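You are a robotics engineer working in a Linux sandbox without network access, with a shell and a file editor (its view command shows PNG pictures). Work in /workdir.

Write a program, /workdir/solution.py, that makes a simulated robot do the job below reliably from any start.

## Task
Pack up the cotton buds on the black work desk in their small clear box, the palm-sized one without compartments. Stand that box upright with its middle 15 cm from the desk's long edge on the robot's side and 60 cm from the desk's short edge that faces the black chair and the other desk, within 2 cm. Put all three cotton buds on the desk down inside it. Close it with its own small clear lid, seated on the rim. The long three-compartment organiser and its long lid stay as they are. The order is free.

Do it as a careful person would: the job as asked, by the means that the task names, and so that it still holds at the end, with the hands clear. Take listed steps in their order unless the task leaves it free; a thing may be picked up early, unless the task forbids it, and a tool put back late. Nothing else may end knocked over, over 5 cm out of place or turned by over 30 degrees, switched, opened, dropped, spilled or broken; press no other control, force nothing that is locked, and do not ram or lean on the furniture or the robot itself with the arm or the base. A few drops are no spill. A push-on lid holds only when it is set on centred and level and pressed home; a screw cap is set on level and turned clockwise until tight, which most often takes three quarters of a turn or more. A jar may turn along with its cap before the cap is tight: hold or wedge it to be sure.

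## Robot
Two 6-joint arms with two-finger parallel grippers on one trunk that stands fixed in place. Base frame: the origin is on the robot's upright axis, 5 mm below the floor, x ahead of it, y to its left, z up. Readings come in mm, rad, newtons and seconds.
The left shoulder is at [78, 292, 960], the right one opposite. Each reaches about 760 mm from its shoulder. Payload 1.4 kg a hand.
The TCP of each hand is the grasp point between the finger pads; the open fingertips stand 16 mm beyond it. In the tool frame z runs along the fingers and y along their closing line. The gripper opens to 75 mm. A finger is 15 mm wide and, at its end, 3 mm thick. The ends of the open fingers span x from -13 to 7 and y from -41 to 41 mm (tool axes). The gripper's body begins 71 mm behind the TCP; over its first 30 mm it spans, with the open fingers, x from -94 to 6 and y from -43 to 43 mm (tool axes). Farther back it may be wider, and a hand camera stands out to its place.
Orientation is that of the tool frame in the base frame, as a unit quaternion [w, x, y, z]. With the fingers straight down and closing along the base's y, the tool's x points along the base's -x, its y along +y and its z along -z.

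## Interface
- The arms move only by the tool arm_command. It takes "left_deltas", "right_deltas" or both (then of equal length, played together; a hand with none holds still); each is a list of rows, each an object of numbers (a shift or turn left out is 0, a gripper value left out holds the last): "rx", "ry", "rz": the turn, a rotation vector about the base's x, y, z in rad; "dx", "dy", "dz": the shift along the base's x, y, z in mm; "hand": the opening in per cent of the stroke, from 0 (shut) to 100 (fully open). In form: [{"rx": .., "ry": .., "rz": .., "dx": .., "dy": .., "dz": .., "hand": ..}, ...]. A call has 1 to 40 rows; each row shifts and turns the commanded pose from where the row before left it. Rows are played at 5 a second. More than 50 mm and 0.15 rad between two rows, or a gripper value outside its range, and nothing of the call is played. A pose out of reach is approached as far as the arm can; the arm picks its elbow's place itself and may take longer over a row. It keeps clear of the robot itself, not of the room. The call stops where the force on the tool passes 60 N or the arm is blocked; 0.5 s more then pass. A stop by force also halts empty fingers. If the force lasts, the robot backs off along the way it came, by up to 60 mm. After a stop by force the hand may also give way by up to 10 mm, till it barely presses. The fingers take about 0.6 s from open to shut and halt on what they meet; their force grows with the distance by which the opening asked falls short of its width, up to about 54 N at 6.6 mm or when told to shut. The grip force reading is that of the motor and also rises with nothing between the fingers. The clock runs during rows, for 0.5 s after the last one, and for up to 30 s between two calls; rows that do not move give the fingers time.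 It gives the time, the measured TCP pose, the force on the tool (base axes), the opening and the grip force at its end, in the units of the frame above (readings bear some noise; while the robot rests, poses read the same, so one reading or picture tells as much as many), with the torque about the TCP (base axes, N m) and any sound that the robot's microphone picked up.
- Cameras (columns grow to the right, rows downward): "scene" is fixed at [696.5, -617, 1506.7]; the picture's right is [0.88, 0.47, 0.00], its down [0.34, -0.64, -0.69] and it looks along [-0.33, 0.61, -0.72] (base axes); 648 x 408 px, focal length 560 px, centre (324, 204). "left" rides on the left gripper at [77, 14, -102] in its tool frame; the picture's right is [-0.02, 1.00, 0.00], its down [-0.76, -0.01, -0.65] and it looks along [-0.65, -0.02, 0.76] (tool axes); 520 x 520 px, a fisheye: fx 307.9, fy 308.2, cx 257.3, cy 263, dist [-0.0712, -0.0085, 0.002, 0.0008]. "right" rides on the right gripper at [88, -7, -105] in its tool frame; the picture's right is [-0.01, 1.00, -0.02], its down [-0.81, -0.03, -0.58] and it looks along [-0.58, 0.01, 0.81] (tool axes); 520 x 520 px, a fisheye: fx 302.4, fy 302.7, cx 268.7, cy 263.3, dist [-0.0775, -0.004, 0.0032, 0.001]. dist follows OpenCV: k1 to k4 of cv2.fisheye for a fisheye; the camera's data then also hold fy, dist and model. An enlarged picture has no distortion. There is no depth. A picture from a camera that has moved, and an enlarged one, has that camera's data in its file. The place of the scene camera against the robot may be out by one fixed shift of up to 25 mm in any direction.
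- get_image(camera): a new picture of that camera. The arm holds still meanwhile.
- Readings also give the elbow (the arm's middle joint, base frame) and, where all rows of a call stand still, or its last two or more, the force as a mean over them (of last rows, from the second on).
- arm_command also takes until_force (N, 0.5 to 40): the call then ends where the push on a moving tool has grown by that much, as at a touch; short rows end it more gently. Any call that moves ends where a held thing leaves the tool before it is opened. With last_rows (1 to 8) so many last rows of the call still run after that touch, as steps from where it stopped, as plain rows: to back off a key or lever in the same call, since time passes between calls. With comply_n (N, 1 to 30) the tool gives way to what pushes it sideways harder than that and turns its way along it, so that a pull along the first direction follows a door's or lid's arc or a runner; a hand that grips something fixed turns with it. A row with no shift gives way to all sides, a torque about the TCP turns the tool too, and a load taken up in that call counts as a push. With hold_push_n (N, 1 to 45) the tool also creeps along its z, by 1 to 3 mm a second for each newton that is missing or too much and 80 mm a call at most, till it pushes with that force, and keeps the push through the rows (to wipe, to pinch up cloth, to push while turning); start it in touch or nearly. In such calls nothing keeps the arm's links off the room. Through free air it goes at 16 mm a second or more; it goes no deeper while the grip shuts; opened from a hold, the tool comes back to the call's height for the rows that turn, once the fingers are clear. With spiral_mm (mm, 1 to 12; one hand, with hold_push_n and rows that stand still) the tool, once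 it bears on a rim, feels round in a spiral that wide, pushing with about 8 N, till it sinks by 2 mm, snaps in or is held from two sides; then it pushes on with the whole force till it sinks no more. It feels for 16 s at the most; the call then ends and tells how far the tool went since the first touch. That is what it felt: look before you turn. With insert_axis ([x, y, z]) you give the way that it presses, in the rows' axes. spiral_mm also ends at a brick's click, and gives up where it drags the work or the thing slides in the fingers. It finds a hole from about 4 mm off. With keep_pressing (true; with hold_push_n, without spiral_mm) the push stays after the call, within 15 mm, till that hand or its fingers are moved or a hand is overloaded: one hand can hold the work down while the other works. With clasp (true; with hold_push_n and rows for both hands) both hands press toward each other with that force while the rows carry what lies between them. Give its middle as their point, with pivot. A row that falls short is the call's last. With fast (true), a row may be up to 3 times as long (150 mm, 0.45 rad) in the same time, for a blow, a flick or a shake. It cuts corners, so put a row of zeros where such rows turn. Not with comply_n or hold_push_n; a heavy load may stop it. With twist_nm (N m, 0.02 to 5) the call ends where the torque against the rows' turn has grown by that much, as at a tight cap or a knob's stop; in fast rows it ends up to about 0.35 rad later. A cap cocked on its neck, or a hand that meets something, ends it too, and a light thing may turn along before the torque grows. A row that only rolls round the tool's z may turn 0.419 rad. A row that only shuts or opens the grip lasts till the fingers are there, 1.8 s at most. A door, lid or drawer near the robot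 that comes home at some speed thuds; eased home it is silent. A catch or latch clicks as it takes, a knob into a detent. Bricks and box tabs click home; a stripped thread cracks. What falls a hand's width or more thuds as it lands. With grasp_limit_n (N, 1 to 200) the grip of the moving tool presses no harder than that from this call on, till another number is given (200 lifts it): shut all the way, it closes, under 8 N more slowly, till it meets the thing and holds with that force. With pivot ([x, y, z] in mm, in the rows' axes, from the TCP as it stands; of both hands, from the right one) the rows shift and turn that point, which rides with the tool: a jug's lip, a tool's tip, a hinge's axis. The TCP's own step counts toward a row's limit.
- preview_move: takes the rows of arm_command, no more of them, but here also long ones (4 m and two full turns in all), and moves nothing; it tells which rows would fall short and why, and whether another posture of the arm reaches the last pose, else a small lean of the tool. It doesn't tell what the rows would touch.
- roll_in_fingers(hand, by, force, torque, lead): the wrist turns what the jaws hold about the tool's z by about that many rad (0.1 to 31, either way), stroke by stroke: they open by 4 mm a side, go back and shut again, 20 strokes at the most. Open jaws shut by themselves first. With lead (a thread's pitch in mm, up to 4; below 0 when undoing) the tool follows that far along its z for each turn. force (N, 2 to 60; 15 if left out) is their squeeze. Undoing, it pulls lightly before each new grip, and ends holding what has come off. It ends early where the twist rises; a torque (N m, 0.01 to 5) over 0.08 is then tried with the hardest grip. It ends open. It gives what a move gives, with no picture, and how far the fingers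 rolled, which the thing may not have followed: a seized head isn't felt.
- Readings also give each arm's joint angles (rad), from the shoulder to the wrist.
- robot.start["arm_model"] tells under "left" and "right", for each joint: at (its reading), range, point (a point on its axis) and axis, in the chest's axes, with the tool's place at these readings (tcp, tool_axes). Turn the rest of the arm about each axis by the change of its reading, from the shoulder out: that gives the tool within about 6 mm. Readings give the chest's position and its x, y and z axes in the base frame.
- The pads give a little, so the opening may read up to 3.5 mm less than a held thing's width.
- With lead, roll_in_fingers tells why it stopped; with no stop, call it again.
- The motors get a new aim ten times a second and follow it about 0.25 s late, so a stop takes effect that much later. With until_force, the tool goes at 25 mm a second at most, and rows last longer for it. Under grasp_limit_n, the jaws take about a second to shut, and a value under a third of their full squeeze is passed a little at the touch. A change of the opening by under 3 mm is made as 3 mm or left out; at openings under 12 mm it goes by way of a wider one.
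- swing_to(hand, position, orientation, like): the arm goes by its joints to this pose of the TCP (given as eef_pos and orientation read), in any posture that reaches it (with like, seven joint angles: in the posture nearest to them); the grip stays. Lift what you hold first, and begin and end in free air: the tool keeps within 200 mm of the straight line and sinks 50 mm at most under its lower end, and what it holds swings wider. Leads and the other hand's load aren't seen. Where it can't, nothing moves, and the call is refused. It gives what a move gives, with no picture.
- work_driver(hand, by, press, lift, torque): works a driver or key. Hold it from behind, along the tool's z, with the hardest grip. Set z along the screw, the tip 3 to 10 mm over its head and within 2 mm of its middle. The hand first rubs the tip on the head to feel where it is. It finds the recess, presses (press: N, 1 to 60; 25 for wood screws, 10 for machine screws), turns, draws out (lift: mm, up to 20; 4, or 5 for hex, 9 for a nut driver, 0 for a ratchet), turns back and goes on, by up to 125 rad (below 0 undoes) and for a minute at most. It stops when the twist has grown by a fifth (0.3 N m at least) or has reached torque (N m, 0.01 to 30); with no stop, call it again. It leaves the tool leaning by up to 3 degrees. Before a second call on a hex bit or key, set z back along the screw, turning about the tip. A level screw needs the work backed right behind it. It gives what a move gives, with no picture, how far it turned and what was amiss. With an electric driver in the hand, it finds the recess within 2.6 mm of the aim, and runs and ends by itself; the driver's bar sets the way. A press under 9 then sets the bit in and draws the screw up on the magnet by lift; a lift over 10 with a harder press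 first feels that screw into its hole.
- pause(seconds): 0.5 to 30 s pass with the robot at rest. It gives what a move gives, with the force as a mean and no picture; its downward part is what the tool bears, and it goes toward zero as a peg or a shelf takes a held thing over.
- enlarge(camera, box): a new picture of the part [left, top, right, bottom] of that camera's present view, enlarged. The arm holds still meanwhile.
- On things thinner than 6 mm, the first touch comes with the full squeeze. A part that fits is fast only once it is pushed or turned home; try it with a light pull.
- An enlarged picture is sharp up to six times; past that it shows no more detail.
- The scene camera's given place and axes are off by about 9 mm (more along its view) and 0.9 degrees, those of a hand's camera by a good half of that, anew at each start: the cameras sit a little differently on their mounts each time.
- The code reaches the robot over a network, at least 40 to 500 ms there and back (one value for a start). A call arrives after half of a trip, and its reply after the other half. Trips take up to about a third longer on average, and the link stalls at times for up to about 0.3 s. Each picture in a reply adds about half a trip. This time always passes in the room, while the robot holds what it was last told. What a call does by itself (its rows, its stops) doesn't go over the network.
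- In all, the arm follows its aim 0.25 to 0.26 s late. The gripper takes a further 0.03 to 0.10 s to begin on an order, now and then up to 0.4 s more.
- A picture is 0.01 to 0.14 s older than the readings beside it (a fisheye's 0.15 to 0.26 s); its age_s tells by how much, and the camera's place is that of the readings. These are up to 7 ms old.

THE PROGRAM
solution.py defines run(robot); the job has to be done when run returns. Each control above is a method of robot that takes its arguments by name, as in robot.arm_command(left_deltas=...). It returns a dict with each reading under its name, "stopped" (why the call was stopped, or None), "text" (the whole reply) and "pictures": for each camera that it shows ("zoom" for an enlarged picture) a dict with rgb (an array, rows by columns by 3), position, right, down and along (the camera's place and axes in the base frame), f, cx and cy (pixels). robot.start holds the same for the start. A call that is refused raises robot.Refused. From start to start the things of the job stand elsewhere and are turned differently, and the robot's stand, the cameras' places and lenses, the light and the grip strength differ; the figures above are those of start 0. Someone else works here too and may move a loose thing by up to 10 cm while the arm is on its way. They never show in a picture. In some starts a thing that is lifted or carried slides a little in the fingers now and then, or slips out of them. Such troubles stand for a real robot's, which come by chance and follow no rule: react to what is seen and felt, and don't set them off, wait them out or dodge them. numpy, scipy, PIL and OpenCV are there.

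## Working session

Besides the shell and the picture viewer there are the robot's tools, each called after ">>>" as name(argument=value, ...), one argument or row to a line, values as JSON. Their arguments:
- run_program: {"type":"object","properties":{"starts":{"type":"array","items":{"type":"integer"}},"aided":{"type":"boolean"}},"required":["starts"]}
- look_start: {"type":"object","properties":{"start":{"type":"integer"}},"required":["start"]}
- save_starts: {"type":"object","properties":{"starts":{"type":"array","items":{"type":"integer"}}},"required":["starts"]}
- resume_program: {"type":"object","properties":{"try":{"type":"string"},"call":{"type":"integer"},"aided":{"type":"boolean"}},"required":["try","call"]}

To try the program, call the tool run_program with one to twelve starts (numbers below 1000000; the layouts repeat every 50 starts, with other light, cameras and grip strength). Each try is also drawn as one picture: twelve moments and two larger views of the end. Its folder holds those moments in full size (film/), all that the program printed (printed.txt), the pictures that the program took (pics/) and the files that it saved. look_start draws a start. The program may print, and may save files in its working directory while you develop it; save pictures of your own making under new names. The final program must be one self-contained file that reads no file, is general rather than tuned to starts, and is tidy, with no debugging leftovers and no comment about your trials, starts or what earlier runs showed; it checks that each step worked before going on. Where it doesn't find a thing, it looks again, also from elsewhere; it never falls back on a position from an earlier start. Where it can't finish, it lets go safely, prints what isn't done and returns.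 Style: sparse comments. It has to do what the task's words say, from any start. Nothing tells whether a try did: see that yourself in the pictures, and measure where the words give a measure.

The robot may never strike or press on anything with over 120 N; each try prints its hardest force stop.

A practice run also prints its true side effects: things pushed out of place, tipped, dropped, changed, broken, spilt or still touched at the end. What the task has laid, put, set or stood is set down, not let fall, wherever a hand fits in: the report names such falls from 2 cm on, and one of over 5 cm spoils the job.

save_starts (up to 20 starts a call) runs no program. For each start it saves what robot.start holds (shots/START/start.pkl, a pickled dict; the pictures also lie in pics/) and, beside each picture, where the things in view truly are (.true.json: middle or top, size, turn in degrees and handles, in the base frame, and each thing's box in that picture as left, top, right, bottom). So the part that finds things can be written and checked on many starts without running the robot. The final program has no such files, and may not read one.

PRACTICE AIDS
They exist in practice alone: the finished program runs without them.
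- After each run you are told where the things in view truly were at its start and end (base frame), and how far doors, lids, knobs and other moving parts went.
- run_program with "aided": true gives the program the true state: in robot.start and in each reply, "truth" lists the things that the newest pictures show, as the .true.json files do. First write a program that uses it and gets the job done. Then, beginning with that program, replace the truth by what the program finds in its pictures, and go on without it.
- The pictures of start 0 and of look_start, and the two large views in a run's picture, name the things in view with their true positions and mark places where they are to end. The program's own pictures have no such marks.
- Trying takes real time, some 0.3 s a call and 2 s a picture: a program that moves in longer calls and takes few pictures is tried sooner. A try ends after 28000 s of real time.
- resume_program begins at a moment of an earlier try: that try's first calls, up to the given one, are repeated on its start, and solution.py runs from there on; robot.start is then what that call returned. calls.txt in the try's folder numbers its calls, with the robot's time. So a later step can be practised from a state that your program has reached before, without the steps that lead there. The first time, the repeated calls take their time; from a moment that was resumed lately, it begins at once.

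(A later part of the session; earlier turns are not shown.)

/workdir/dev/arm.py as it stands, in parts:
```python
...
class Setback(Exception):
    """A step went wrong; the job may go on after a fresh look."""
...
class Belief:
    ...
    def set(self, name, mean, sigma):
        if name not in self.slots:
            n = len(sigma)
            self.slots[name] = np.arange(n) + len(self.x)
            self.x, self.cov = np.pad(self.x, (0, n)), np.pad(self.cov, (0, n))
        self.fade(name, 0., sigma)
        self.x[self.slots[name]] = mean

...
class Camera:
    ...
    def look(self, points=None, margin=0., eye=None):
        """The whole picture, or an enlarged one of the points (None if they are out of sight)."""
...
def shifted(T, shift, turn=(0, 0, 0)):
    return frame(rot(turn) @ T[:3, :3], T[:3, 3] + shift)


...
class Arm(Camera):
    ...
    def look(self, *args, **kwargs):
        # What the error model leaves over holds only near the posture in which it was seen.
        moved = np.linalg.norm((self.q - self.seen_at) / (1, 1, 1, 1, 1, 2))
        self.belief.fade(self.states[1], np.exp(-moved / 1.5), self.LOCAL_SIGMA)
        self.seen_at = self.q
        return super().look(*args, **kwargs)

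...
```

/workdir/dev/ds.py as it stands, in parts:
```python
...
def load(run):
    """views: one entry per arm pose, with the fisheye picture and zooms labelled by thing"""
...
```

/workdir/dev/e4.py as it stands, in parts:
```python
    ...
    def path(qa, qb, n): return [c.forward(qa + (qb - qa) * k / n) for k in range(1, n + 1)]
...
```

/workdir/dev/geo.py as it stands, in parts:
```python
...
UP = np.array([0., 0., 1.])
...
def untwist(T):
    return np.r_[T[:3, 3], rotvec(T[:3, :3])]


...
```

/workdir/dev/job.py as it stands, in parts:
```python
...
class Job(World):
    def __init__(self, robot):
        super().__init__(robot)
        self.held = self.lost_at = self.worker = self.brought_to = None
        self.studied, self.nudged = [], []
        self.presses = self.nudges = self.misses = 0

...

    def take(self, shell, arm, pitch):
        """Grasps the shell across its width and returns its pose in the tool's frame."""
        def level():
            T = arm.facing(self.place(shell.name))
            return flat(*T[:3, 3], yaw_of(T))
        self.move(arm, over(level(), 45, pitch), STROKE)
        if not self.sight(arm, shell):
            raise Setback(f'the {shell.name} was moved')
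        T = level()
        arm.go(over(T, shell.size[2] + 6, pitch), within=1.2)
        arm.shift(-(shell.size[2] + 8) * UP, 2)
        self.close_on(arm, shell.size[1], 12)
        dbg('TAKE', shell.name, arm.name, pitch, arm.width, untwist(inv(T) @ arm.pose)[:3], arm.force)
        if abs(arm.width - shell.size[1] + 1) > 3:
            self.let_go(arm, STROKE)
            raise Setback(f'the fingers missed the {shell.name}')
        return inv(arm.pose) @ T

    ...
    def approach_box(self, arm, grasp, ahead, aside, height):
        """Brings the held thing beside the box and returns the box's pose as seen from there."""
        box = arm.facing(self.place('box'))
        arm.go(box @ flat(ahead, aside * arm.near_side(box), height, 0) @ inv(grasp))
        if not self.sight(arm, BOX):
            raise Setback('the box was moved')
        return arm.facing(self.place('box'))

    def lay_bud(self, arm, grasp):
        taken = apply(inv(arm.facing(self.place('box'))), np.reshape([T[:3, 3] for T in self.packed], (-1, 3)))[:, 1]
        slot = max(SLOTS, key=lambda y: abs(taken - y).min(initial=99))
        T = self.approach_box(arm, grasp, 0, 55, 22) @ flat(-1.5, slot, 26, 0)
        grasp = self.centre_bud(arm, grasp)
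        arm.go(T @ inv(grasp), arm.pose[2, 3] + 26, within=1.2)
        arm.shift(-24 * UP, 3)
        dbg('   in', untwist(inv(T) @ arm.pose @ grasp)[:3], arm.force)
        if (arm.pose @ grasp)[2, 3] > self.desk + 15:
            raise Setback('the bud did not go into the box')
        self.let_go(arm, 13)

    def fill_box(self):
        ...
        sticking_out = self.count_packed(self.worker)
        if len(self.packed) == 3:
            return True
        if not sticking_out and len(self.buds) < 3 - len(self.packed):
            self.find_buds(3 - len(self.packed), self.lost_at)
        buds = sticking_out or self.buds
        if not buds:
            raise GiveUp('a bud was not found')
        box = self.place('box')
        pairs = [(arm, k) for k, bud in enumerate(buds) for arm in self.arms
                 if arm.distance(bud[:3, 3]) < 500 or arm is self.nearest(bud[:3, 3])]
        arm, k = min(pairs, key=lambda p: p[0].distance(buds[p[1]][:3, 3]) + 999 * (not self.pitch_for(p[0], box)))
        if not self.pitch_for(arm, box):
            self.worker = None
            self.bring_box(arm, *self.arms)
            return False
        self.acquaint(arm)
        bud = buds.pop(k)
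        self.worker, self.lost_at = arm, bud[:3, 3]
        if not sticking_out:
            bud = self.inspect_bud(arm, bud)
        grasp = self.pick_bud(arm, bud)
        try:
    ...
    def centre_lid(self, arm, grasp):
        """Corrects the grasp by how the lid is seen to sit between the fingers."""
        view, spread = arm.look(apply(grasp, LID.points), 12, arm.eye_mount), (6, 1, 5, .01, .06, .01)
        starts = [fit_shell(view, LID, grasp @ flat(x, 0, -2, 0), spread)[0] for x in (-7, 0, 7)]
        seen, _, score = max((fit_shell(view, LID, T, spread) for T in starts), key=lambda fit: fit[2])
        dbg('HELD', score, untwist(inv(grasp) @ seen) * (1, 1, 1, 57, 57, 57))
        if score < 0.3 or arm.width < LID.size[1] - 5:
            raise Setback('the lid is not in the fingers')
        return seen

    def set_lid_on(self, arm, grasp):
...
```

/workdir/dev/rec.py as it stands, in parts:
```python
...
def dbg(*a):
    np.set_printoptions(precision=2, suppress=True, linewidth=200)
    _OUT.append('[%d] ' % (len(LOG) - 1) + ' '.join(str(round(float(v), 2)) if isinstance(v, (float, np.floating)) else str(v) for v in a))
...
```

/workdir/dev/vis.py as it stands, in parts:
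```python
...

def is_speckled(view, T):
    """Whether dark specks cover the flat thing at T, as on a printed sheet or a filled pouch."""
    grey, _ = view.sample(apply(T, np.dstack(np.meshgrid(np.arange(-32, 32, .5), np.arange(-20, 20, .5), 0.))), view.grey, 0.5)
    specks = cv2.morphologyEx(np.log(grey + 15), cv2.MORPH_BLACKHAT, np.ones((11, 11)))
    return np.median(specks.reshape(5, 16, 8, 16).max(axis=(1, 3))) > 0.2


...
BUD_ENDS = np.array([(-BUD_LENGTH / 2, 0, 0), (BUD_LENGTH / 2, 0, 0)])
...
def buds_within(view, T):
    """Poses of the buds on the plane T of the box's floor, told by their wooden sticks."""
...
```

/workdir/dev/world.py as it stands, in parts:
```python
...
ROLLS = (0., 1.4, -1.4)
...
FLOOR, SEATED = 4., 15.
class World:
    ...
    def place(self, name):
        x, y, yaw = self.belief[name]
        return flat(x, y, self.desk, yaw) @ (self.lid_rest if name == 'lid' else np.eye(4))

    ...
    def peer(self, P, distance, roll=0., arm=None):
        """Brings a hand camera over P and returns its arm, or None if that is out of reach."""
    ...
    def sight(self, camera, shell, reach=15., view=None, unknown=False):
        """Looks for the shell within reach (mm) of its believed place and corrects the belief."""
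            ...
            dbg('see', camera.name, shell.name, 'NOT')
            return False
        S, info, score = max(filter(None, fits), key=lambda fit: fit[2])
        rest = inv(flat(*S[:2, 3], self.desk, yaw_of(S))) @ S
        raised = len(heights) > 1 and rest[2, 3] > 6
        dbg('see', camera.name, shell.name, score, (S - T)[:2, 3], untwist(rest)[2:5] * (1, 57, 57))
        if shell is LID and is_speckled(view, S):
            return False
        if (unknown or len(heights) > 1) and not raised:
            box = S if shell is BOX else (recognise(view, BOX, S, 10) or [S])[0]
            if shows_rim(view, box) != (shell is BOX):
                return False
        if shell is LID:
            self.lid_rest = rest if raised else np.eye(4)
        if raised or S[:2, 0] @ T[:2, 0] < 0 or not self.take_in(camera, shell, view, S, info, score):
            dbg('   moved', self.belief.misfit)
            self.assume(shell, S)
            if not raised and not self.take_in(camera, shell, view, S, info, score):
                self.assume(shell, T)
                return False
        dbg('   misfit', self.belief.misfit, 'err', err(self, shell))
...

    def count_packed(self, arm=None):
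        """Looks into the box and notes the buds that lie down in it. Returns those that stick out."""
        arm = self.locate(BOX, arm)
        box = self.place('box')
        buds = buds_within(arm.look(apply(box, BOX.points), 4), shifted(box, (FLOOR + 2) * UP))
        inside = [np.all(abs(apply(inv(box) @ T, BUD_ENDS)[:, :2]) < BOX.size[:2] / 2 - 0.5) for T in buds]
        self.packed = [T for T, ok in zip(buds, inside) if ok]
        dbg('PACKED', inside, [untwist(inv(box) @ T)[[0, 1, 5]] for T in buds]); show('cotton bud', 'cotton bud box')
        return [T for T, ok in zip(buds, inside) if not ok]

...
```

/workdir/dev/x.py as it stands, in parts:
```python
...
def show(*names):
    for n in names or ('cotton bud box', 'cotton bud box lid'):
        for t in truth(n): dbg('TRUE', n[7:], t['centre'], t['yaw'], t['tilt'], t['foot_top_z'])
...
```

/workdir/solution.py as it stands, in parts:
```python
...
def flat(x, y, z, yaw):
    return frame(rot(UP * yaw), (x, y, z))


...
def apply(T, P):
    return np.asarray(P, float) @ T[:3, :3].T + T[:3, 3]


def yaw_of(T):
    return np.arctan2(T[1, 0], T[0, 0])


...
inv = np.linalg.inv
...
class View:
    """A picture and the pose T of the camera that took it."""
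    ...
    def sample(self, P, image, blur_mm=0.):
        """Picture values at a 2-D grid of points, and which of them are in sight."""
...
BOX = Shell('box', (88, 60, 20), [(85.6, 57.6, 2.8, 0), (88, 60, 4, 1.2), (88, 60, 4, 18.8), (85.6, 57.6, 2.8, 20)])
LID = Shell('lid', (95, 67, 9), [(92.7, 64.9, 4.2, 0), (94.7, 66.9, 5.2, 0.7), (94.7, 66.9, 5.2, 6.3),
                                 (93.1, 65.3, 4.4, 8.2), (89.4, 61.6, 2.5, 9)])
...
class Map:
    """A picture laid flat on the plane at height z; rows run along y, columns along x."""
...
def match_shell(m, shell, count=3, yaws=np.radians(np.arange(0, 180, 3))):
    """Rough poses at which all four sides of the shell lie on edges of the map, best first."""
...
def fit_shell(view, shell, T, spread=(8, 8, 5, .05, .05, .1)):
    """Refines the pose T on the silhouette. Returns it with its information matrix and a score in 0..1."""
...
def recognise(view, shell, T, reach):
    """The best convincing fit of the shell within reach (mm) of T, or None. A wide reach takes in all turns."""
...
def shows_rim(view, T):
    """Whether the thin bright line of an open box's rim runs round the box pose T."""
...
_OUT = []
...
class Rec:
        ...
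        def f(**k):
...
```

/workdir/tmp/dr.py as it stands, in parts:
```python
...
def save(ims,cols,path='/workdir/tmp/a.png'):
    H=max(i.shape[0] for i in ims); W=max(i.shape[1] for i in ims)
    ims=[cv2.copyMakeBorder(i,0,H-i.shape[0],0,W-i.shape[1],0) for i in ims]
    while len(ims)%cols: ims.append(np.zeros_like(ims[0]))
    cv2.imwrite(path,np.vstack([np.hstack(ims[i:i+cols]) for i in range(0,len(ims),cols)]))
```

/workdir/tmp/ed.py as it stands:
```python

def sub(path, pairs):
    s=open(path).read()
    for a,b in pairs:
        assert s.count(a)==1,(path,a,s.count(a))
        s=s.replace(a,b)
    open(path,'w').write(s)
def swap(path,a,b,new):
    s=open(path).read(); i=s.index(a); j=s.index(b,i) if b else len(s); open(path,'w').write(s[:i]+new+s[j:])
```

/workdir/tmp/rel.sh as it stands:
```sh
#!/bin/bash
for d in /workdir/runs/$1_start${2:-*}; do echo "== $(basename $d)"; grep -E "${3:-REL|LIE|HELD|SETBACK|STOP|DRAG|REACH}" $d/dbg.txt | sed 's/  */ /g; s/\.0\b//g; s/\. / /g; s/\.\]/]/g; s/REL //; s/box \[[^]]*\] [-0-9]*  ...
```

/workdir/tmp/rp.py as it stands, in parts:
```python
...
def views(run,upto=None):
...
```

View /workdir/tmp/a.png

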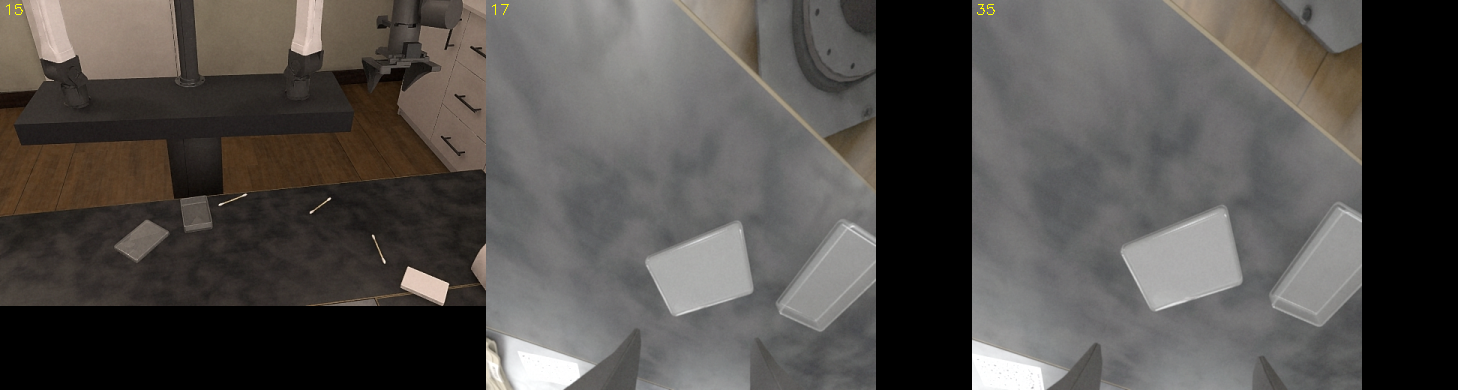

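```bash
cd /workdir && ls shots | tr '\n' ' '; cat > tmp/idset.py <<'E'
import sys,pickle,glob,re,os,numpy as np,cv2
seen=set(); out=[]
for d in sorted(glob.glob('runs/0[123]*'),reverse=True):
    st=d.split('start')[1]
    if st in seen or not os.path.exists(d+'/views.pkl') or not os.path.exists(d+'/dbg.txt'): continue
    lines=re.findall(r'\[(\d+)\] see (\w+) (box|lid) ',open(d+'/dbg.txt').read())
    if len(lines)<8: continue
    seen.add(st)
    L=pickle.load(open(d+'/log.pkl','rb')); V=pickle.load(open(d+'/views.pkl','rb')); nb=0
    for i,cam,name in lines:
        i=int(i)
        if i not in V or 'truth' not in L[i][2]: continue
        tr={t['name']:t for t in L[i][2]['truth']}
        B,Ld=tr.get('cotton bud box'),tr.get('cotton bud box lid')
        if Ld and B and Ld['centre'][2]>B['centre'][2]: continue
        t=B if name=='box' else Ld
        if t is None: continue
        nb+=name=='box'
        if name=='box' and nb>6 and cam!='scene' and nb%4: continue
        pic=dict(L[i][2]['pictures']['zoom']); pic['rgb']=cv2.imencode('.png',pic['rgb'])[1]
        out.append(dict(run=d[5:],i=i,cam=cam,name=name,pic=pic,T=V[i],t=t))
    del L
pickle.dump(out,open('tmp/idset.pkl','wb')); print(len(out),sum(o['name']=='lid' for o in out),sorted(seen))
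E
time python3 tmp/idset.py
```

```text
0 1 10 11 12 13 14 15 16 17 18 19 2 20 21 22 23 24 25 26 27 28 29 3 4 5 6 7 8 9 375 111 ['0', '1', '10', '11', '12', '13', '14', '15', '16', '17', '18', '2', '25', '27', '4', '5', '50', '53', '6', '7', '8', '9']
real	0m4.188s
user	0m3.350s
sys	0m0.684s
```

```bash
cd /workdir && cat > tmp/idf.py <<'E'
import sys,pickle,numpy as np,cv2
sys.path.insert(0,'.')
import solution as m
from solution import *
cv2.setNumThreads(1)
D=pickle.load(open('tmp/idset.pkl','rb')); part=int(sys.argv[1]); out={}
for n,o in enumerate(D):
    if n%2!=part: continue
    pic=dict(o['pic']); pic['rgb']=cv2.imdecode(pic['rgb'],1); view=View(pic,o['T']); t=o['t']
    T=flat(*t['centre'][:2],t['foot_top_z'][0],np.radians(t['yaw'])); r={}
    for sh in (BOX,LID):
        mp=Map(view,T[2,3],T[:2,3]-110,T[:2,3]+110,2.)
        fits=[fit_shell(view,sh,fit_shell(view,sh,S)[0])+(mt,) for mt,S in match_shell(mp,sh,1,yaw_of(T)+np.radians(np.arange(-12,13,3)))+[(0.,T)]]
        r[sh.name]=max(fits,key=lambda f:f[2])
    out[n]=r; del m._OUT[:]
pickle.dump(out,open('tmp/idf%d.pkl'%part,'wb'))
E
export OMP_NUM_THREADS=1 OPENBLAS_NUM_THREADS=1; python3 tmp/idf.py 0 & time python3 tmp/idf.py 1; wait
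cat > tmp/idg.py <<'E'
import sys,pickle,numpy as np,cv2
sys.path.insert(0,'.')
from solution import *
import matplotlib; matplotlib.use('Agg'); import matplotlib.pyplot as plt
E
python3 -c "import matplotlib; print(matplotlib.__version__)"
```

```text
real	2m7.654s
user	4m10.521s
sys	0m0.368s
Traceback (most recent call last):
  File "<string>", line 1, in <module>
    import matplotlib; print(matplotlib.__version__)
    ^^^^^^^^^^^^^^^^^
ModuleNotFoundError: No module named 'matplotlib'
```

```bash
cd /workdir && cat > tmp/idg.py <<'E'
import sys,pickle,numpy as np,cv2
sys.path.insert(0,'.')
from solution import *
D=pickle.load(open('tmp/idset.pkl','rb')); F={**pickle.load(open('tmp/idf0.pkl','rb')),**pickle.load(open('tmp/idf1.pkl','rb'))}
def rims(view,T):
    s, ridges, lean = np.arange(-3.6, 3.7, 0.2), [], []
    for k in range(4):
        S=T @ flat(0, 0, BOX.size[2], k * np.pi / 2)
        x, y = np.meshgrid(BOX.size[k % 2] / 2 - 1.2 + s, np.linspace(-0.4, 0.4, 120) * BOX.size[1 - k % 2])
        grey, _ = view.sample(apply(S, np.dstack([x, y, 0 * x])), view.grey, 0.2)
        level = np.log(grey.reshape(6, 20, -1).mean(axis=1) + 15)
        sides = np.maximum(level[:, s < -1.3].mean(axis=1), level[:, s > 1.3].mean(axis=1))
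        ridges.append(level[:, abs(s) < 1].max(axis=1) - sides)
        e=apply(inv(S),view.eye); lean.append((e[0]-BOX.size[k%2]/2)/e[2])
    return np.array(ridges),np.array(lean)
R=[]
for n,o in enumerate(D):
    pic=dict(o['pic']); pic['rgb']=cv2.imdecode(pic['rgb'],1); view=View(pic,o['T']); f=F[n]
    r,lean=rims(view,f['box'][0])
    R.append((o['name']=='box',o['cam']=='scene',f['box'][2]-f['lid'][2],np.median(r),np.median(r[lean.argmax()]),lean.max(),max(f['box'][2],f['lid'][2]),np.median(r,axis=1).min(),np.linalg.norm(view.eye-f['box'][0][:3,3])))
R=np.array(R,float); np.save('tmp/idR.npy',R)
def scatter(x,y,xr,yr,tx):
    im=np.full((420,420,3),255,np.uint8)
    px=lambda a,b:(int((a-xr[0])/(xr[1]-xr[0])*400+10),int(410-(b-yr[0])/(yr[1]-yr[0])*400))
    cv2.line(im,px(0,yr[0]),px(0,yr[1]),(180,)*3); cv2.line(im,px(xr[0],0),px(xr[1],0),(180,)*3)
    for a,b,r in zip(x,y,R): cv2.circle(im,px(np.clip(a,*xr),np.clip(b,*yr)),3,(200,0,0) if r[0] else (0,0,255),1 if not r[1] else -1)
    cv2.putText(im,tx+' %s %s'%(xr,yr),(5,14),0,.4,(0,0,0)); cv2.rectangle(im,(0,0),(419,419),0); return im
cv2.imwrite('tmp/a.png',np.hstack([scatter(R[:,2],R[:,3],(-.6,.6),(-.1,.5),'diff/rim'),scatter(R[:,5],R[:,4],(-.2,1.2),(-.1,.5),'lean/facing rim'),scatter(R[:,5],R[:,2],(-.2,1.2),(-.6,.6),'lean/diff')]))
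E
python3 tmp/idg.py
```

```text
(no output)
```

View /workdir/tmp/a.png

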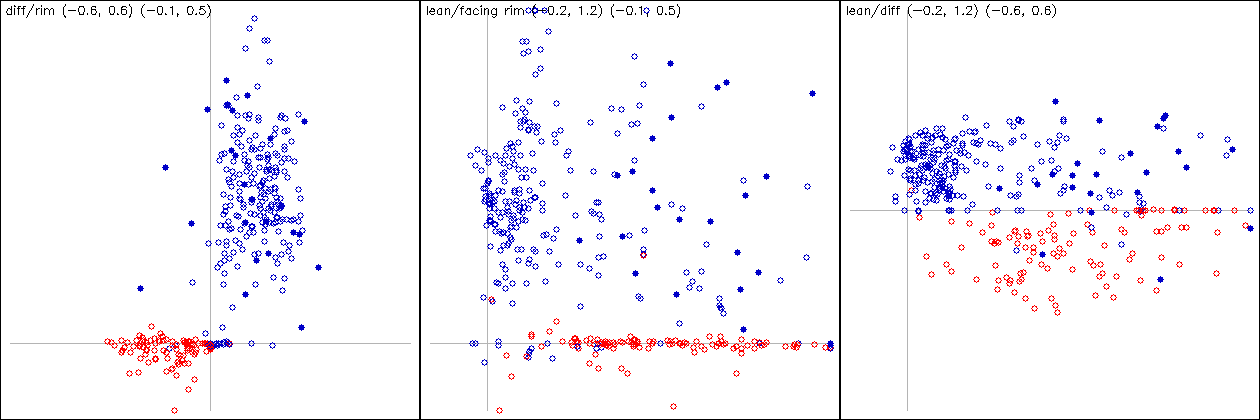

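```bash
cd /workdir && cat > tmp/idh.py <<'E'
import sys,pickle,numpy as np,cv2
sys.path.insert(0,'.')
import solution as m
from solution import *
L=pickle.load(open('runs/037_start18/log.pkl','rb')); V=pickle.load(open('runs/037_start18/views.pkl','rb'))
for i in (17,19,21,23,25,35,37,40,46):
    view=View(L[i][2]['pictures']['zoom'],V[i]); T=flat(487,-92,750 if i==17 else 757,np.radians(141))
    b=recognise(view,BOX,T,55); l=recognise(view,LID,b[0],10); l2=recognise(view,LID,T,55); shows_rim(view,b[0])
    print(i,round(b[2],2),l and round(l[2],2),l2 and round(l2[2],2),m._OUT[-1])
R=np.load('tmp/idR.npy'); D=pickle.load(open('tmp/idset.pkl','rb'))
for r,o in zip(R,D):
    if r[6]>0.45 and not r[1] and (r[0] and (r[2]<0.03 or r[3]<0.08) or not r[0] and (r[2]>-0.03 or r[3]>0.02)): print(o['run'],o['i'],o['name'],r[2:].round(2))
E
python3 tmp/idh.py
```

```text
17 0.8 0.86 0.86 [-1]    rim 0.13
19 0.77 0.84 0.84 [-1]    rim 0.0
21 0.62 0.81 0.81 [-1]    rim -0.02
23 0.55 0.74 0.74 [-1]    rim 0.02
25 0.71 0.78 0.78 [-1]    rim 0.11
35 0.76 0.85 0.85 [-1]    rim 0.0
37 0.75 0.81 0.81 [-1]    rim 0.09
40 0.74 0.84 0.83 [-1]    rim -0.02
46 0.75 0.82 0.82 [-1]    rim 0.08
037_start50 150 lid [ -0.02  -0.    -0.14   0.04   0.46  -0.14 173.49]
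037_start50 152 lid [  0.06   0.     0.07   0.02   0.59  -0.   187.84]
037_start18 46 box [  0.06  -0.     0.08   0.71   0.5   -0.02 221.07]
037_start18 64 box [  0.04  -0.     0.09   0.72   0.49  -0.03 221.03]
037_start18 74 box [  0.05   0.     0.08   0.74   0.49  -0.03 218.7 ]
037_start17 92 box [  0.03   0.15   0.09   0.03   0.73   0.04 188.58]
037_start13 120 lid [ -0.01  -0.     0.01   0.5    0.68  -0.01 195.12]
037_start12 19 box [  0.04   0.02   0.03   0.67   0.64  -0.   308.17]
037_start12 21 box [  0.05   0.     0.07   0.54   0.49  -0.03 290.55]
037_start11 97 box [  0.07   0.05   0.22   0.11   0.75  -0.02 183.51]
036_start8 23 box [  0.03   0.27   0.21   0.1    0.81   0.21 204.02]
035_start6 21 box [ -0.05   0.09   0.21   0.65   0.7   -0.02 349.37]
035_start6 25 box [  0.22   0.08   0.06   0.09   0.72   0.06 259.54]
035_start10 220 lid [ -0.18   0.03  -0.05   0.49   0.79  -0.05 185.13]
031_start5 23 box [ -0.     0.15   0.09   0.04   0.74   0.09 195.73]
031_start15 23 box [  0.02   0.11   0.08   0.06   0.77   0.08 191.93]
```

```bash
cd /workdir && python3 - <<'E'
import sys; sys.path.insert(0,'tmp')
from ed import *
sub('dev/vis.py',[('''def is_speckled(''','''def tells_apart(view, shell, T, score):
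    """Whether both its rim and its silhouette say that the thing at T is this shell and not the other."""
    rival, _, rival_score = recognise(view, LID if shell is BOX else BOX, T, 10) or (T, None, 0.)
    dbg('   rival', rival_score)
    return rival_score < score + 0.02 and shows_rim(view, T if shell is BOX else rival) == (shell is BOX)


def is_speckled(''')])
sub('dev/world.py',[('''        if (unknown or len(heights) > 1) and not raised:
            box = S if shell is BOX else (recognise(view, BOX, S, 10) or [S])[0]
            if shows_rim(view, box) != (shell is BOX):
                return False
''','''        if (unknown or len(heights) > 1) and not raised and not tells_apart(view, shell, S, score):
            return False
'''),
('''        box = self.place('box')
        buds = buds_within(arm.look(apply(box, BOX.points), 4), shifted(box, (FLOOR + 2) * UP))
        inside = [np.all(abs(apply(inv(box) @ T, BUD_ENDS)[:, :2]) < BOX.size[:2] / 2 - 0.5) for T in buds]
        self.packed = [T for T, ok in zip(buds, inside) if ok]
        dbg('PACKED', inside, [untwist(inv(box) @ T)[[0, 1, 5]] for T in buds]); show('cotton bud', 'cotton bud box')
        return [T for T, ok in zip(buds, inside) if not ok]
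''','''        buds = self.look_inside(arm)
        for roll in ROLLS[1:]:
            if len(buds) < len(self.packed) and self.peer(self.place('box')[:3, 3], 190, roll, arm) and self.sight(arm, BOX):
                buds = max(buds, self.look_inside(arm), key=len)
        inside = [np.all(abs(apply(T, BUD_ENDS)[:, :2]) < BOX.size[:2] / 2 - 0.5) for T in buds]
        self.packed = [self.place('box') @ T for T, ok in zip(buds, inside) if ok]
        dbg('PACKED', inside, [untwist(T)[[0, 1, 5]] for T in buds]); show('cotton bud', 'cotton bud box')
        return [self.place('box') @ T for T, ok in zip(buds, inside) if not ok]
'''),
('''    def count_packed(self''','''    def look_inside(self, arm):
        box = self.place('box')
        return [inv(box) @ T for T in buds_within(arm.look(apply(box, BOX.points), 4), shifted(box, (FLOOR + 2) * UP))]

    def count_packed(self''')])
sub('dev/job.py',[('''        if not self.sight(arm, shell):
            raise Setback(f'the {shell.name} was moved')
        T = level()
''','''        self.confirm(arm, shell)
        T = level()
'''),
('''        if not self.sight(arm, BOX):
            raise Setback('the box was moved')
        return arm.facing''','''        self.confirm(arm, BOX)
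        return arm.facing'''),
('''    def take(self, shell, arm, pitch):''','''    def confirm(self, arm, shell):
        """Takes a last look from close by. Where that failed before though the shell was there, it needn't succeed."""
        P = self.place(shell.name)[:3, 3]
        if not self.sight(arm, shell) and all(np.linalg.norm(P - Q) > 8 for Q in self.blind_spots):
            self.blind_spots.append(P)
            raise Setback(f'the {shell.name} was moved')

    def take(self, shell, arm, pitch):'''),
('''        self.studied, self.nudged = [], []
''','''        self.studied, self.nudged, self.blind_spots = [], [], []
'''),
('''        if score < 0.3 or arm.width < LID.size[1] - 5:
            raise Setback('the lid is not in the fingers')
        return seen
''','''        if arm.width < LID.size[1] - 5:
            raise Setback('the lid is not in the fingers')
        return seen if score > 0.3 else grasp
'''),
('''            raise Setback('the bud did not go into the box')
''','''            raise Setback('the bud did not go into the box')
        self.packed.append(T)
''')])
E
./build.sh x.py job.py; bash tmp/rel.sh 037 '*' 'STOP|SETBACK|EASE|LIE|HELD|NOT'
```

```text
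== 037_start11
[24] see right box NOT
[26] see right box NOT
[28] see right box NOT
[214] HELD 0.67 [ 0.07 0.45 -0.46 -0.2 0.39 -0.16]
[239] LIE [4.87 5.03 5.81] [-2.92 -0.75 56.91]
[252] LIE [0.04 0.24 1.84] [-0.38 -0.28 57 ]
== 037_start12
[157] HELD 0.57 [-0.2 0.7 -2.53 -0.04 -0.16 -0.11]
[185] LIE [3.22 4.21 4.28] [-1.73 0.21 56.97]
[198] LIE [0.96 1.3 0.8 ] [ 0.15 0.22 57 ]
== 037_start13
[128] HELD 0.65 [ 0.38 -0.9 -0.68 -0.21 -0.13 -0.09]
[153] LIE [5.69 5.65 4.86] [-2.99 0.51 56.92]
[166] LIE [5.65 5.52 4.97] [-3.09 0.44 56.91]
[179] LIE [2.21 2.36 1.91] [-1.13 0.35 56.99]
== 037_start16
[151] HELD 0.67 [ 0.11 -0.02 -0.97 0.2 -0.21 -0.05]
[175] LIE [2.71 1.86 1.48] [-0.9 0.46 56.99]
[190] LIE [ 1.24 1.55 -0.11] [-0.04 0.32 57 ]
== 037_start17
[41] see right lid NOT
[43] see right lid NOT
[45] see right lid NOT
[169] HELD 0.58 [ 0.11 -0.03 -0.73 0.02 -0.16 0.02]
[194] LIE [4.11 3.63 4.43] [-2.39 0.01 56.95]
[207] LIE [0.27 0.07 1.17] [-0.11 -0.04 57 ]
== 037_start18
[48] see right box NOT
[48] SETBACK the box was moved
[55] see right box NOT
[55] SETBACK the box was moved
[62] see right box NOT
[62] SETBACK the box was moved
[69] see right box NOT
[69] SETBACK the box was moved
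[76] see right box NOT
[76] SETBACK the box was moved
[83] see right box NOT
[83] SETBACK the box was moved
[90] see right box NOT
[90] SETBACK the box was moved
[97] see right box NOT
[97] SETBACK the box was moved
[104] see right box NOT
[104] SETBACK the box was moved
[111] see right box NOT
[111] SETBACK the box was moved
[118] see right box NOT
[118] SETBACK the box was moved
[125] see right box NOT
[125] SETBACK the box was moved
[132] see right box NOT
[132] SETBACK the box was moved
[139] see right box NOT
[139] SETBACK the box was moved
[146] see right box NOT
[146] SETBACK the box was moved
[153] see right box NOT
[153] SETBACK the box was moved
== 037_start50
[150] see right lid NOT
[152] see right lid NOT
[154] see right lid NOT
[210] HELD 0.63 [ 0.39 0.03 -0.82 -0.14 -0.53 -0.09]
[234] LIE [4.43 4.43 4.72] [-2.38 0.7 56.94]
[248] LIE [0.44 1.07 0.28] [-0.16 0.56 57 ]
== 037_start53
[186] HELD 0.67 [ 0.69 -0.67 -1.28 0.03 -0.13 -0.1 ]
[212] LIE [5.64 5.7 6 ] [-2.94 0.09 56.92]
[227] LIE [1.08 1.12 0.88] [-0.24 0.01 57 ]
```

>>> run_program(
  starts=[18,19,20,21,22,23,24,26,28,29],
  aided=true,
)

```text
start 18: the program ran to its end; ended at 1269 s after 444 calls; force stops 0; side effects: none; picture: runs/038_start18/film.png
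truly, at the start (base frame, mm): cotton bud box middle [422.0, 20.0, 769.0], turned 8.0 degrees; work desk top [708.0, 151.0, 759.0], turned -86.0 degrees; cotton bud middle [408.0, 299.0, 761.0], turned 129.0 degrees; cotton bud middle [375.0, 103.0, 761.0], turned 116.0 degrees; cotton bud middle [541.0, 387.0, 761.0], turned 0.0 degrees; cotton bud box lid middle [485.0, -90.0, 764.0], turned 141.0 degrees; practice tile middle [636.0, 441.0, 764.0], turned 54.0 degrees
truly, at the end (base frame, mm): cotton bud box middle [425.0, 55.0, 769.0], turned 4.0 degrees; work desk top [708.0, 151.0, 759.0], turned -86.0 degrees; cotton bud middle [423.0, 61.0, 765.0], turned -175.0 degrees; cotton bud middle [427.0, 32.0, 765.0], turned -175.0 degrees; cotton bud middle [427.0, 48.0, 765.0], turned 5.0 degrees; cotton bud box lid middle [485.0, -90.0, 764.0], turned 141.0 degrees; sixty second key middle [635.0, 601.0, 849.0], slid to -0.0 (shut 0.0, open 2.0); practice tile middle [636.0, 441.0, 764.0], turned 54.0 degrees; thirty second key middle [629.0, 685.0, 849.0], slid to -0.0 (shut 0.0, open 2.0)
truly, parts that move: sixty second key slides from 0 (shut) to 2 (open) mm: -0 at the start, -0 to -0 on the way, -0 at the end; thirty second key slides from 0 (shut) to 2 (open) mm: -0 at the start, -0 to -0 on the way, -0 at the end
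Stopped, as it took too many tries. Not done: closing the box; standing the box at its place
VERDICT goal [-78. -75.] buds 3 lid [  60. -145.   -5.] 0 setbacks 0 sets 0 presses 0

start 19: the program ran to its end; ended at 627 s after 247 calls; force stops 0; side effects: none; picture: runs/038_start19/film.png
truly, at the start (base frame, mm): cotton bud box middle [441.0, -55.0, 768.0], turned 6.0 degrees; work desk top [696.0, 48.0, 758.0], turned -89.0 degrees; cotton bud middle [363.0, 189.0, 760.0], turned -132.0 degrees; cotton bud middle [369.0, 2.0, 760.0], turned -15.0 degrees; cotton bud middle [580.0, 159.0, 760.0], turned -103.0 degrees; cotton bud box lid middle [596.0, -133.0, 763.0], turned -51.0 degrees; practice tile middle [627.0, 330.0, 763.0], turned -28.0 degrees
truly, at the end (base frame, mm): cotton bud box middle [494.0, 38.0, 768.0], turned -3.0 degrees; work desk top [696.0, 48.0, 758.0], turned -89.0 degrees; cotton bud middle [490.0, 45.0, 764.0], turned 178.0 degrees; cotton bud middle [489.0, 14.0, 764.0], turned -2.0 degrees; cotton bud middle [491.0, 34.0, 764.0], turned -2.0 degrees; cotton bud box lid middle [494.0, 38.0, 778.0], turned -3.0 degrees; sixty second key middle [647.0, 502.0, 848.0], slid to -0.0 (shut 0.0, open 2.0); thirty second key middle [645.0, 586.0, 848.0], slid to -0.0 (shut 0.0, open 2.0); practice tile middle [627.0, 330.0, 763.0], turned -28.0 degrees; nail lamp middle [680.0, 545.0, 803.0], turned -89.0 degrees
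truly, parts that move: sixty second key slides from 0 (shut) to 2 (open) mm: -0 at the start, -0 to -0 on the way, -0 at the end; thirty second key slides from 0 (shut) to 2 (open) mm: -0 at the start, -0 to -0 on the way, -0 at the end
VERDICT goal [4. 0.] buds 3 lid [ 0.  0. 10.] 0 setbacks 0 sets 1 presses 1

start 20: the program ran to its end; ended at 580 s after 220 calls; force stops 0; side effects: none; picture: runs/038_start20/film.png
truly, at the start (base frame, mm): cotton bud box middle [382.0, -318.0, 769.0], turned -6.0 degrees; work desk top [690.0, -3.0, 759.0], turned -95.0 degrees; cotton bud middle [402.0, 227.0, 761.0], turned -176.0 degrees; cotton bud middle [395.0, -194.0, 761.0], turned -4.0 degrees; cotton bud middle [477.0, 161.0, 761.0], turned -106.0 degrees; cotton bud box lid middle [586.0, -252.0, 763.0], turned 125.0 degrees
truly, at the end (base frame, mm): cotton bud box middle [489.0, 7.0, 769.0], turned -12.0 degrees; work desk top [690.0, -3.0, 759.0], turned -95.0 degrees; cotton bud middle [481.0, -8.0, 765.0], turned 169.0 degrees; cotton bud middle [486.0, 15.0, 765.0], turned -10.0 degrees; cotton bud middle [483.0, -1.0, 765.0], turned -11.0 degrees; cotton bud box lid middle [488.0, 7.0, 778.0], turned 168.0 degrees; sixty second key middle [691.0, 454.0, 849.0], slid to -0.0 (shut 0.0, open 2.0); thirty second key middle [699.0, 537.0, 849.0], slid to -0.0 (shut 0.0, open 2.0)
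truly, parts that move: sixty second key slides from 0 (shut) to 2 (open) mm: -0 at the start, -0 to -0 on the way, -0 at the end; thirty second key slides from 0 (shut) to 2 (open) mm: -0 at the start, -0 to -0 on the way, -0 at the end
VERDICT goal [ 5. -1.] buds 3 lid [-1.  0.  9.] 0 setbacks 0 sets 1 presses 1

start 21: the program ran to its end; ended at 1174 s after 410 calls; force stops 0; side effects: none; picture: runs/038_start21/film.png
truly, at the start (base frame, mm): cotton bud box middle [442.0, -271.0, 768.0], turned -5.0 degrees; work desk top [699.0, 34.0, 758.0], turned -93.0 degrees; cotton bud middle [409.0, 229.0, 760.0], turned 145.0 degrees; cotton bud middle [368.0, -177.0, 760.0], turned -118.0 degrees; cotton bud middle [576.0, 229.0, 760.0], turned 117.0 degrees; cotton bud box lid middle [631.0, 31.0, 762.0], turned -153.0 degrees; nail sticker sheet middle [689.0, -331.0, 758.0], its own corners [[664.0, -376.0, 758.0], [725.0, -367.0, 758.0], [714.0, -286.0, 758.0], [653.0, -295.0, 758.0]], 100% lying open
truly, at the end (base frame, mm): cotton bud box middle [494.0, 28.0, 768.0], turned -1.0 degrees; work desk top [699.0, 34.0, 758.0], turned -93.0 degrees; cotton bud middle [490.0, 22.0, 764.0], turned 179.0 degrees; cotton bud middle [490.0, 45.0, 764.0], turned 179.0 degrees; cotton bud middle [490.0, 34.0, 764.0], turned 180.0 degrees; cotton bud box lid middle [490.0, 28.0, 780.0], turned 179.0 degrees; sixty second key middle [682.0, 490.0, 848.0], slid to -0.0 (shut 0.0, open 2.0); practice tile middle [639.0, 346.0, 763.0], turned -40.0 degrees; thirty second key middle [687.0, 573.0, 848.0], slid to -0.0 (shut 0.0, open 2.0)
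truly, parts that move: sixty second key slides from 0 (shut) to 2 (open) mm: -0 at the start, -0 to -0 on the way, -0 at the end; thirty second key slides from 0 (shut) to 2 (open) mm: -0 at the start, -0 to -0 on the way, -0 at the end
VERDICT goal [  1. -10.] buds 3 lid [-4.  0. 12.] 3 setbacks 2 sets 1 presses 5

start 22: the program ran to its end; ended at 662 s after 262 calls; force stops 0; side effects: none; picture: runs/038_start22/film.png
truly, at the start (base frame, mm): cotton bud box middle [439.0, -20.0, 762.0], turned -4.0 degrees; work desk top [720.0, 57.0, 752.0], turned -90.0 degrees; cotton bud middle [573.0, 230.0, 754.0], turned 45.0 degrees; cotton bud middle [509.0, -61.0, 754.0], turned 90.0 degrees; cotton bud middle [465.0, 264.0, 754.0], turned 101.0 degrees; cotton bud box lid middle [596.0, -145.0, 757.0], turned 66.0 degrees; practice tile middle [643.0, 389.0, 757.0], turned 17.0 degrees
truly, at the end (base frame, mm): cotton bud box middle [510.0, 48.0, 762.0], turned -5.0 degrees; work desk top [720.0, 57.0, 752.0], turned -90.0 degrees; cotton bud middle [507.0, 49.0, 758.0], turned -5.0 degrees; cotton bud middle [506.0, 38.0, 758.0], turned -4.0 degrees; cotton bud middle [507.0, 61.0, 758.0], turned 175.0 degrees; cotton bud box lid middle [510.0, 49.0, 772.0], turned -5.0 degrees; sixty second key middle [682.0, 512.0, 842.0], slid to -0.0 (shut 0.0, open 2.0); practice tile middle [643.0, 389.0, 757.0], turned 17.0 degrees
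truly, parts that move: sixty second key slides from 0 (shut) to 2 (open) mm: -0 at the start, -0 to -0 on the way, -0 at the end; thirty second key slides from 0 (shut) to 2 (open) mm: -0 at the start, -0 to -0 on the way, -0 at the end
VERDICT goal [-4. -2.] buds 3 lid [ 0.  1. 10.] 0 setbacks 0 sets 1 presses 1

start 23: the program ran to its end; ended at 664 s after 252 calls; force stops 0; side effects: none; picture: runs/038_start23/film.png
truly, at the start (base frame, mm): cotton bud box middle [506.0, -165.0, 757.0], turned 9.0 degrees; work desk top [710.0, 134.0, 747.0], turned -85.0 degrees; cotton bud middle [494.0, 344.0, 749.0], turned -92.0 degrees; cotton bud middle [487.0, -61.0, 749.0], turned -89.0 degrees; cotton bud middle [591.0, 332.0, 749.0], turned 36.0 degrees; cotton bud box lid middle [640.0, -64.0, 752.0], turned 15.0 degrees
truly, at the end (base frame, mm): cotton bud box middle [501.0, 110.0, 757.0], turned 4.0 degrees; work desk top [710.0, 134.0, 747.0], turned -85.0 degrees; cotton bud middle [498.0, 88.0, 753.0], turned -177.0 degrees; cotton bud middle [497.0, 109.0, 753.0], turned -176.0 degrees; cotton bud middle [497.0, 98.0, 753.0], turned 2.0 degrees; cotton bud box lid middle [501.0, 111.0, 767.0], turned 3.0 degrees; practice tile middle [574.0, 462.0, 752.0], turned -52.0 degrees; sixty second key middle [632.0, 584.0, 837.0], slid to -0.0 (shut 0.0, open 2.0); thirty second key middle [625.0, 668.0, 837.0], slid to -0.0 (shut 0.0, open 2.0)
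truly, parts that move: sixty second key slides from 0 (shut) to 2 (open) mm: -0 at the start, -0 to -0 on the way, -0 at the end; thirty second key slides from 0 (shut) to 2 (open) mm: -0 at the start, -0 to -0 on the way, -0 at the end
VERDICT goal [-4.  0.] buds 3 lid [ 0.  1. 10.] 0 setbacks 0 sets 1 presses 1

start 24: the program did not end by itself; ended at 456 s after 196 calls; force stops 0; side effects: none; picture: runs/038_start24/film.png
truly, at the start (base frame, mm): cotton bud box middle [410.0, -224.0, 755.0], turned -6.0 degrees; work desk top [713.0, 41.0, 745.0], turned -93.0 degrees; cotton bud middle [435.0, 33.0, 747.0], turned 104.0 degrees; cotton bud middle [408.0, -44.0, 747.0], turned -43.0 degrees; cotton bud middle [656.0, 44.0, 747.0], turned 113.0 degrees; cotton bud box lid middle [581.0, -101.0, 749.0], turned 51.0 degrees; nail sticker sheet middle [703.0, -324.0, 745.0], its own corners [[678.0, -369.0, 745.0], [740.0, -360.0, 745.0], [728.0, -279.0, 745.0], [667.0, -287.0, 745.0]], 100% lying open
truly, at the end (base frame, mm): cotton bud box middle [423.0, -79.0, 755.0], turned -3.0 degrees; work desk top [713.0, 41.0, 745.0], turned -93.0 degrees; cotton bud middle [421.0, -88.0, 751.0], turned 177.0 degrees; cotton bud middle [424.0, -69.0, 751.0], turned -3.0 degrees; cotton bud middle [419.0, -79.0, 751.0], turned 176.0 degrees; cotton bud box lid middle [525.0, -184.0, 749.0], turned 51.0 degrees; pink bead pouch middle [789.0, -39.0, 748.0]; silver stud pouch middle [791.0, -115.0, 748.0]; nail sticker sheet middle [703.0, -324.0, 745.0], its own corners [[678.0, -369.0, 745.0], [740.0, -360.0, 745.0], [728.0, -279.0, 745.0], [667.0, -287.0, 745.0]], 100% lying open; empty film wrapper middle [809.0, -174.0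, 747.0], its own corners [[772.0, -159.0, 749.0], [771.0, -181.0, 745.0], [845.0, -190.0, 750.0], [848.0, -168.0, 745.0]], 87% lying open; black bead pouch middle [795.0, -265.0, 752.0]; practice tile middle [638.0, 381.0, 750.0], turned 3.0 degrees; pearl bead pouch middle [838.0, -240.0, 748.0]
truly, parts that move: sixty second key slides from 0 (shut) to 2 (open) mm: -0 at the start, -0 to -0 on the way, -0 at the end; thirty second key slides from 0 (shut) to 2 (open) mm: -0 at the start, -0 to -0 on the way, -0 at the end

start 26: the program ran to its end; ended at 1114 s after 383 calls; force stops 0; side effects: none; picture: runs/038_start26/film.png
truly, at the start (base frame, mm): cotton bud box middle [455.0, -115.0, 756.0], turned 7.0 degrees; work desk top [733.0, 137.0, 746.0], turned -87.0 degrees; cotton bud middle [412.0, 125.0, 748.0], turned -49.0 degrees; cotton bud middle [424.0, 27.0, 748.0], turned 70.0 degrees; cotton bud middle [651.0, 297.0, 748.0], turned -64.0 degrees; cotton bud box lid middle [626.0, 28.0, 750.0], turned -115.0 degrees
truly, at the end (base frame, mm): cotton bud box middle [516.0, 127.0, 756.0], turned 5.0 degrees; work desk top [733.0, 137.0, 746.0], turned -87.0 degrees; cotton bud middle [512.0, 129.0, 752.0], turned 4.0 degrees; cotton bud middle [510.0, 145.0, 752.0], turned 4.0 degrees; cotton bud middle [511.0, 140.0, 752.0], turned 4.0 degrees; cotton bud box lid middle [522.0, 119.0, 770.0], turned -173.0 degrees
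truly, parts that move: sixty second key slides from 0 (shut) to 2 (open) mm: -0 at the start, -0 to -0 on the way, -0 at the end; thirty second key slides from 0 (shut) to 2 (open) mm: -0 at the start, -0 to -0 on the way, -0 at the end
Stopped, as the lid was lost from sight. Not done: closing the box; standing the box at its place
VERDICT goal [-12.   7.] buds 3 lid [ 6. -8. 14.] 180 setbacks 11 sets 2 presses 0

start 28: the program ran to its end; ended at 779 s after 277 calls; force stops 0; side effects: none; picture: runs/038_start28/film.png
truly, at the start (base frame, mm): cotton bud box middle [525.0, -59.0, 769.0], turned 2.0 degrees; work desk top [719.0, 25.0, 759.0], turned -92.0 degrees; cotton bud middle [463.0, 207.0, 761.0], turned 115.0 degrees; cotton bud middle [420.0, 58.0, 761.0], turned -23.0 degrees; cotton bud middle [644.0, 277.0, 761.0], turned -120.0 degrees; cotton bud box lid middle [689.0, -65.0, 764.0], turned -83.0 degrees
truly, at the end (base frame, mm): cotton bud box middle [515.0, 21.0, 769.0], turned -6.0 degrees; work desk top [719.0, 25.0, 759.0], turned -92.0 degrees; cotton bud middle [512.0, 29.0, 765.0], turned 173.0 degrees; cotton bud middle [508.0, 0.0, 765.0], turned -7.0 degrees; cotton bud middle [511.0, 16.0, 765.0], turned 174.0 degrees; cotton bud box lid middle [515.0, 21.0, 779.0], turned 173.0 degrees; sixty second key middle [698.0, 481.0, 849.0], slid to -0.0 (shut 0.0, open 2.0); practice tile middle [650.0, 360.0, 764.0], turned 20.0 degrees
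truly, parts that move: sixty second key slides from 0 (shut) to 2 (open) mm: -0 at the start, -0 to -0 on the way, -0 at the end; thirty second key slides from 0 (shut) to 2 (open) mm: -0 at the start, -0 to -0 on the way, -0 at the end
VERDICT goal [ 2. -5.] buds 3 lid [ 0.  0. 10.] 0 setbacks 0 sets 1 presses 1

start 29: the program ran to its end; ended at 561 s after 213 calls; force stops 0; side effects: none; picture: runs/038_start29/film.png
truly, at the start (base frame, mm): cotton bud box middle [389.0, -180.0, 755.0], turned 7.0 degrees; work desk top [660.0, 112.0, 745.0], turned -84.0 degrees; cotton bud middle [433.0, 275.0, 747.0], turned -111.0 degrees; cotton bud middle [331.0, 59.0, 747.0], turned -34.0 degrees; cotton bud middle [598.0, 291.0, 747.0], turned 172.0 degrees; cotton bud box lid middle [572.0, -117.0, 750.0], turned 170.0 degrees; practice tile middle [527.0, 425.0, 750.0], turned -10.0 degrees
truly, at the end (base frame, mm): cotton bud box middle [458.0, 79.0, 755.0], turned 5.0 degrees; work desk top [660.0, 112.0, 745.0], turned -84.0 degrees; cotton bud middle [456.0, 55.0, 751.0], turned -175.0 degrees; cotton bud middle [455.0, 81.0, 751.0], turned 5.0 degrees; cotton bud middle [455.0, 68.0, 751.0], turned -175.0 degrees; cotton bud box lid middle [458.0, 79.0, 765.0], turned -175.0 degrees; practice tile middle [527.0, 425.0, 750.0], turned -10.0 degrees; sixty second key middle [572.0, 560.0, 835.0], slid to -0.0 (shut 0.0, open 2.0); thirty second key middle [563.0, 643.0, 835.0], slid to -0.0 (shut 0.0, open 2.0); nail lamp middle [602.0, 605.0, 790.0], turned -84.0 degrees
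truly, parts that move: sixty second key slides from 0 (shut) to 2 (open) mm: -0 at the start, -0 to -0 on the way, -0 at the end; thirty second key slides from 0 (shut) to 2 (open) mm: -0 at the start, -0 to -0 on the way, -0 at the end
VERDICT goal [ 2. -5.] buds 3 lid [ 0.  0. 10.] 0 setbacks 0 sets 1 presses 1
```

```bash
cd /workdir && tail -12 runs/038_start24/printed.txt | cut -c1-200; grep -E "TRUE bud box lid" runs/038_start26/dbg.txt | head -3; python3 - <<'E'
import json,glob
for s in range(30):
    for f in glob.glob('/workdir/shots/%d/pics/*scene*.true.json'%s):
        d=json.load(open(f)); d=d if isinstance(d,list) else d.get('things',d)
        print(s,[(t['name'][7:],t.get('tilt')) for t in d if 'box' in t['name'] and 'cotton' in t['name']],end='; ')
E
echo; bash tmp/rel.sh 038 18 'BRING|DRAG' | head -8
```

```text
[88] TRUE bud box lid [626.0, 28.0, 750.0] -115.0 0 [746.0, 755.0]
[159] TRUE bud box lid [626.0, 28.0, 750.0] -115.0 0 [746.0, 755.0]
[177] TRUE bud box lid [485.0, 53.0, 750.0] -125.0 180 [746.0, 755.0]
0 [('bud box', 0), ('bud box lid', 0)]; 1 [('bud box', 0), ('bud box lid', 0)]; 2 [('bud box', 0), ('bud box lid', 0)]; 3 [('bud box', 0), ('bud box lid', 0)]; 4 [('bud box', 0), ('bud box lid', 0)]; 5 [('bud box', 0), ('bud box lid', 0)]; 6 [('bud box', 0), ('bud box lid', 0)]; 7 [('bud box', 0), ('bud box lid', 0)]; 8 [('bud box', 0), ('bud box lid', 0)]; 9 [('bud box', 0), ('bud box lid', 0)]; 10 [('bud box', 0), ('bud box lid', 0)]; 11 [('bud box', 0), ('bud box lid', 0)]; 12 [('bud box', 0), ('bud box lid', 0)]; 13 [('bud box', 0), ('bud box lid', 0)]; 14 [('bud box', 0), ('bud box lid', 0)]; 15 [('bud box', 0), ('bud box lid', 0)]; 16 [('bud box', 0), ('bud box lid', 0)]; 17 [('bud box', 0), ('bud box lid', 0)]; 18 [('bud box', 0), ('bud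 box lid', 0)]; 19 [('bud box', 0), ('bud box lid', 0)]; 20 [('bud box', 0), ('bud box lid', 0)]; 21 [('bud box', 0), ('bud box lid', 0)]; 22 [('bud box', 0), ('bud box lid', 0)]; 23 [('bud box', 0), ('bud box lid', 0)]; 24 [('bud box', 0), ('bud box lid', 0)]; 25 [('bud box', 0), ('bud box lid', 0)]; 26 [('bud box', 0), ('bud box lid', 0)]; 27 [('bud box', 0), ('bud box lid', 0)]; 28 [('bud box', 0), ('bud box lid', 0)]; 29 [('bud box', 0), ('bud box lid', 0)]; 
== 038_start18
[121] BRING left right [424.88 20.76] [427.38 57.22]
[141] BRING left right [427.95 55.45] [427.74 56.62]
[161] BRING left right [426.52 55.69] [427.74 56.47]
[181] BRING left right [428.03 57.34] [427.75 56.38]
[202] BRING left right [428.64 57.83] [427.73 56.35]
[223] BRING left right [428.42 57.68] [427.79 56.29]
[244] BRING left right [429.74 56.87] [427.75 56.24]
```

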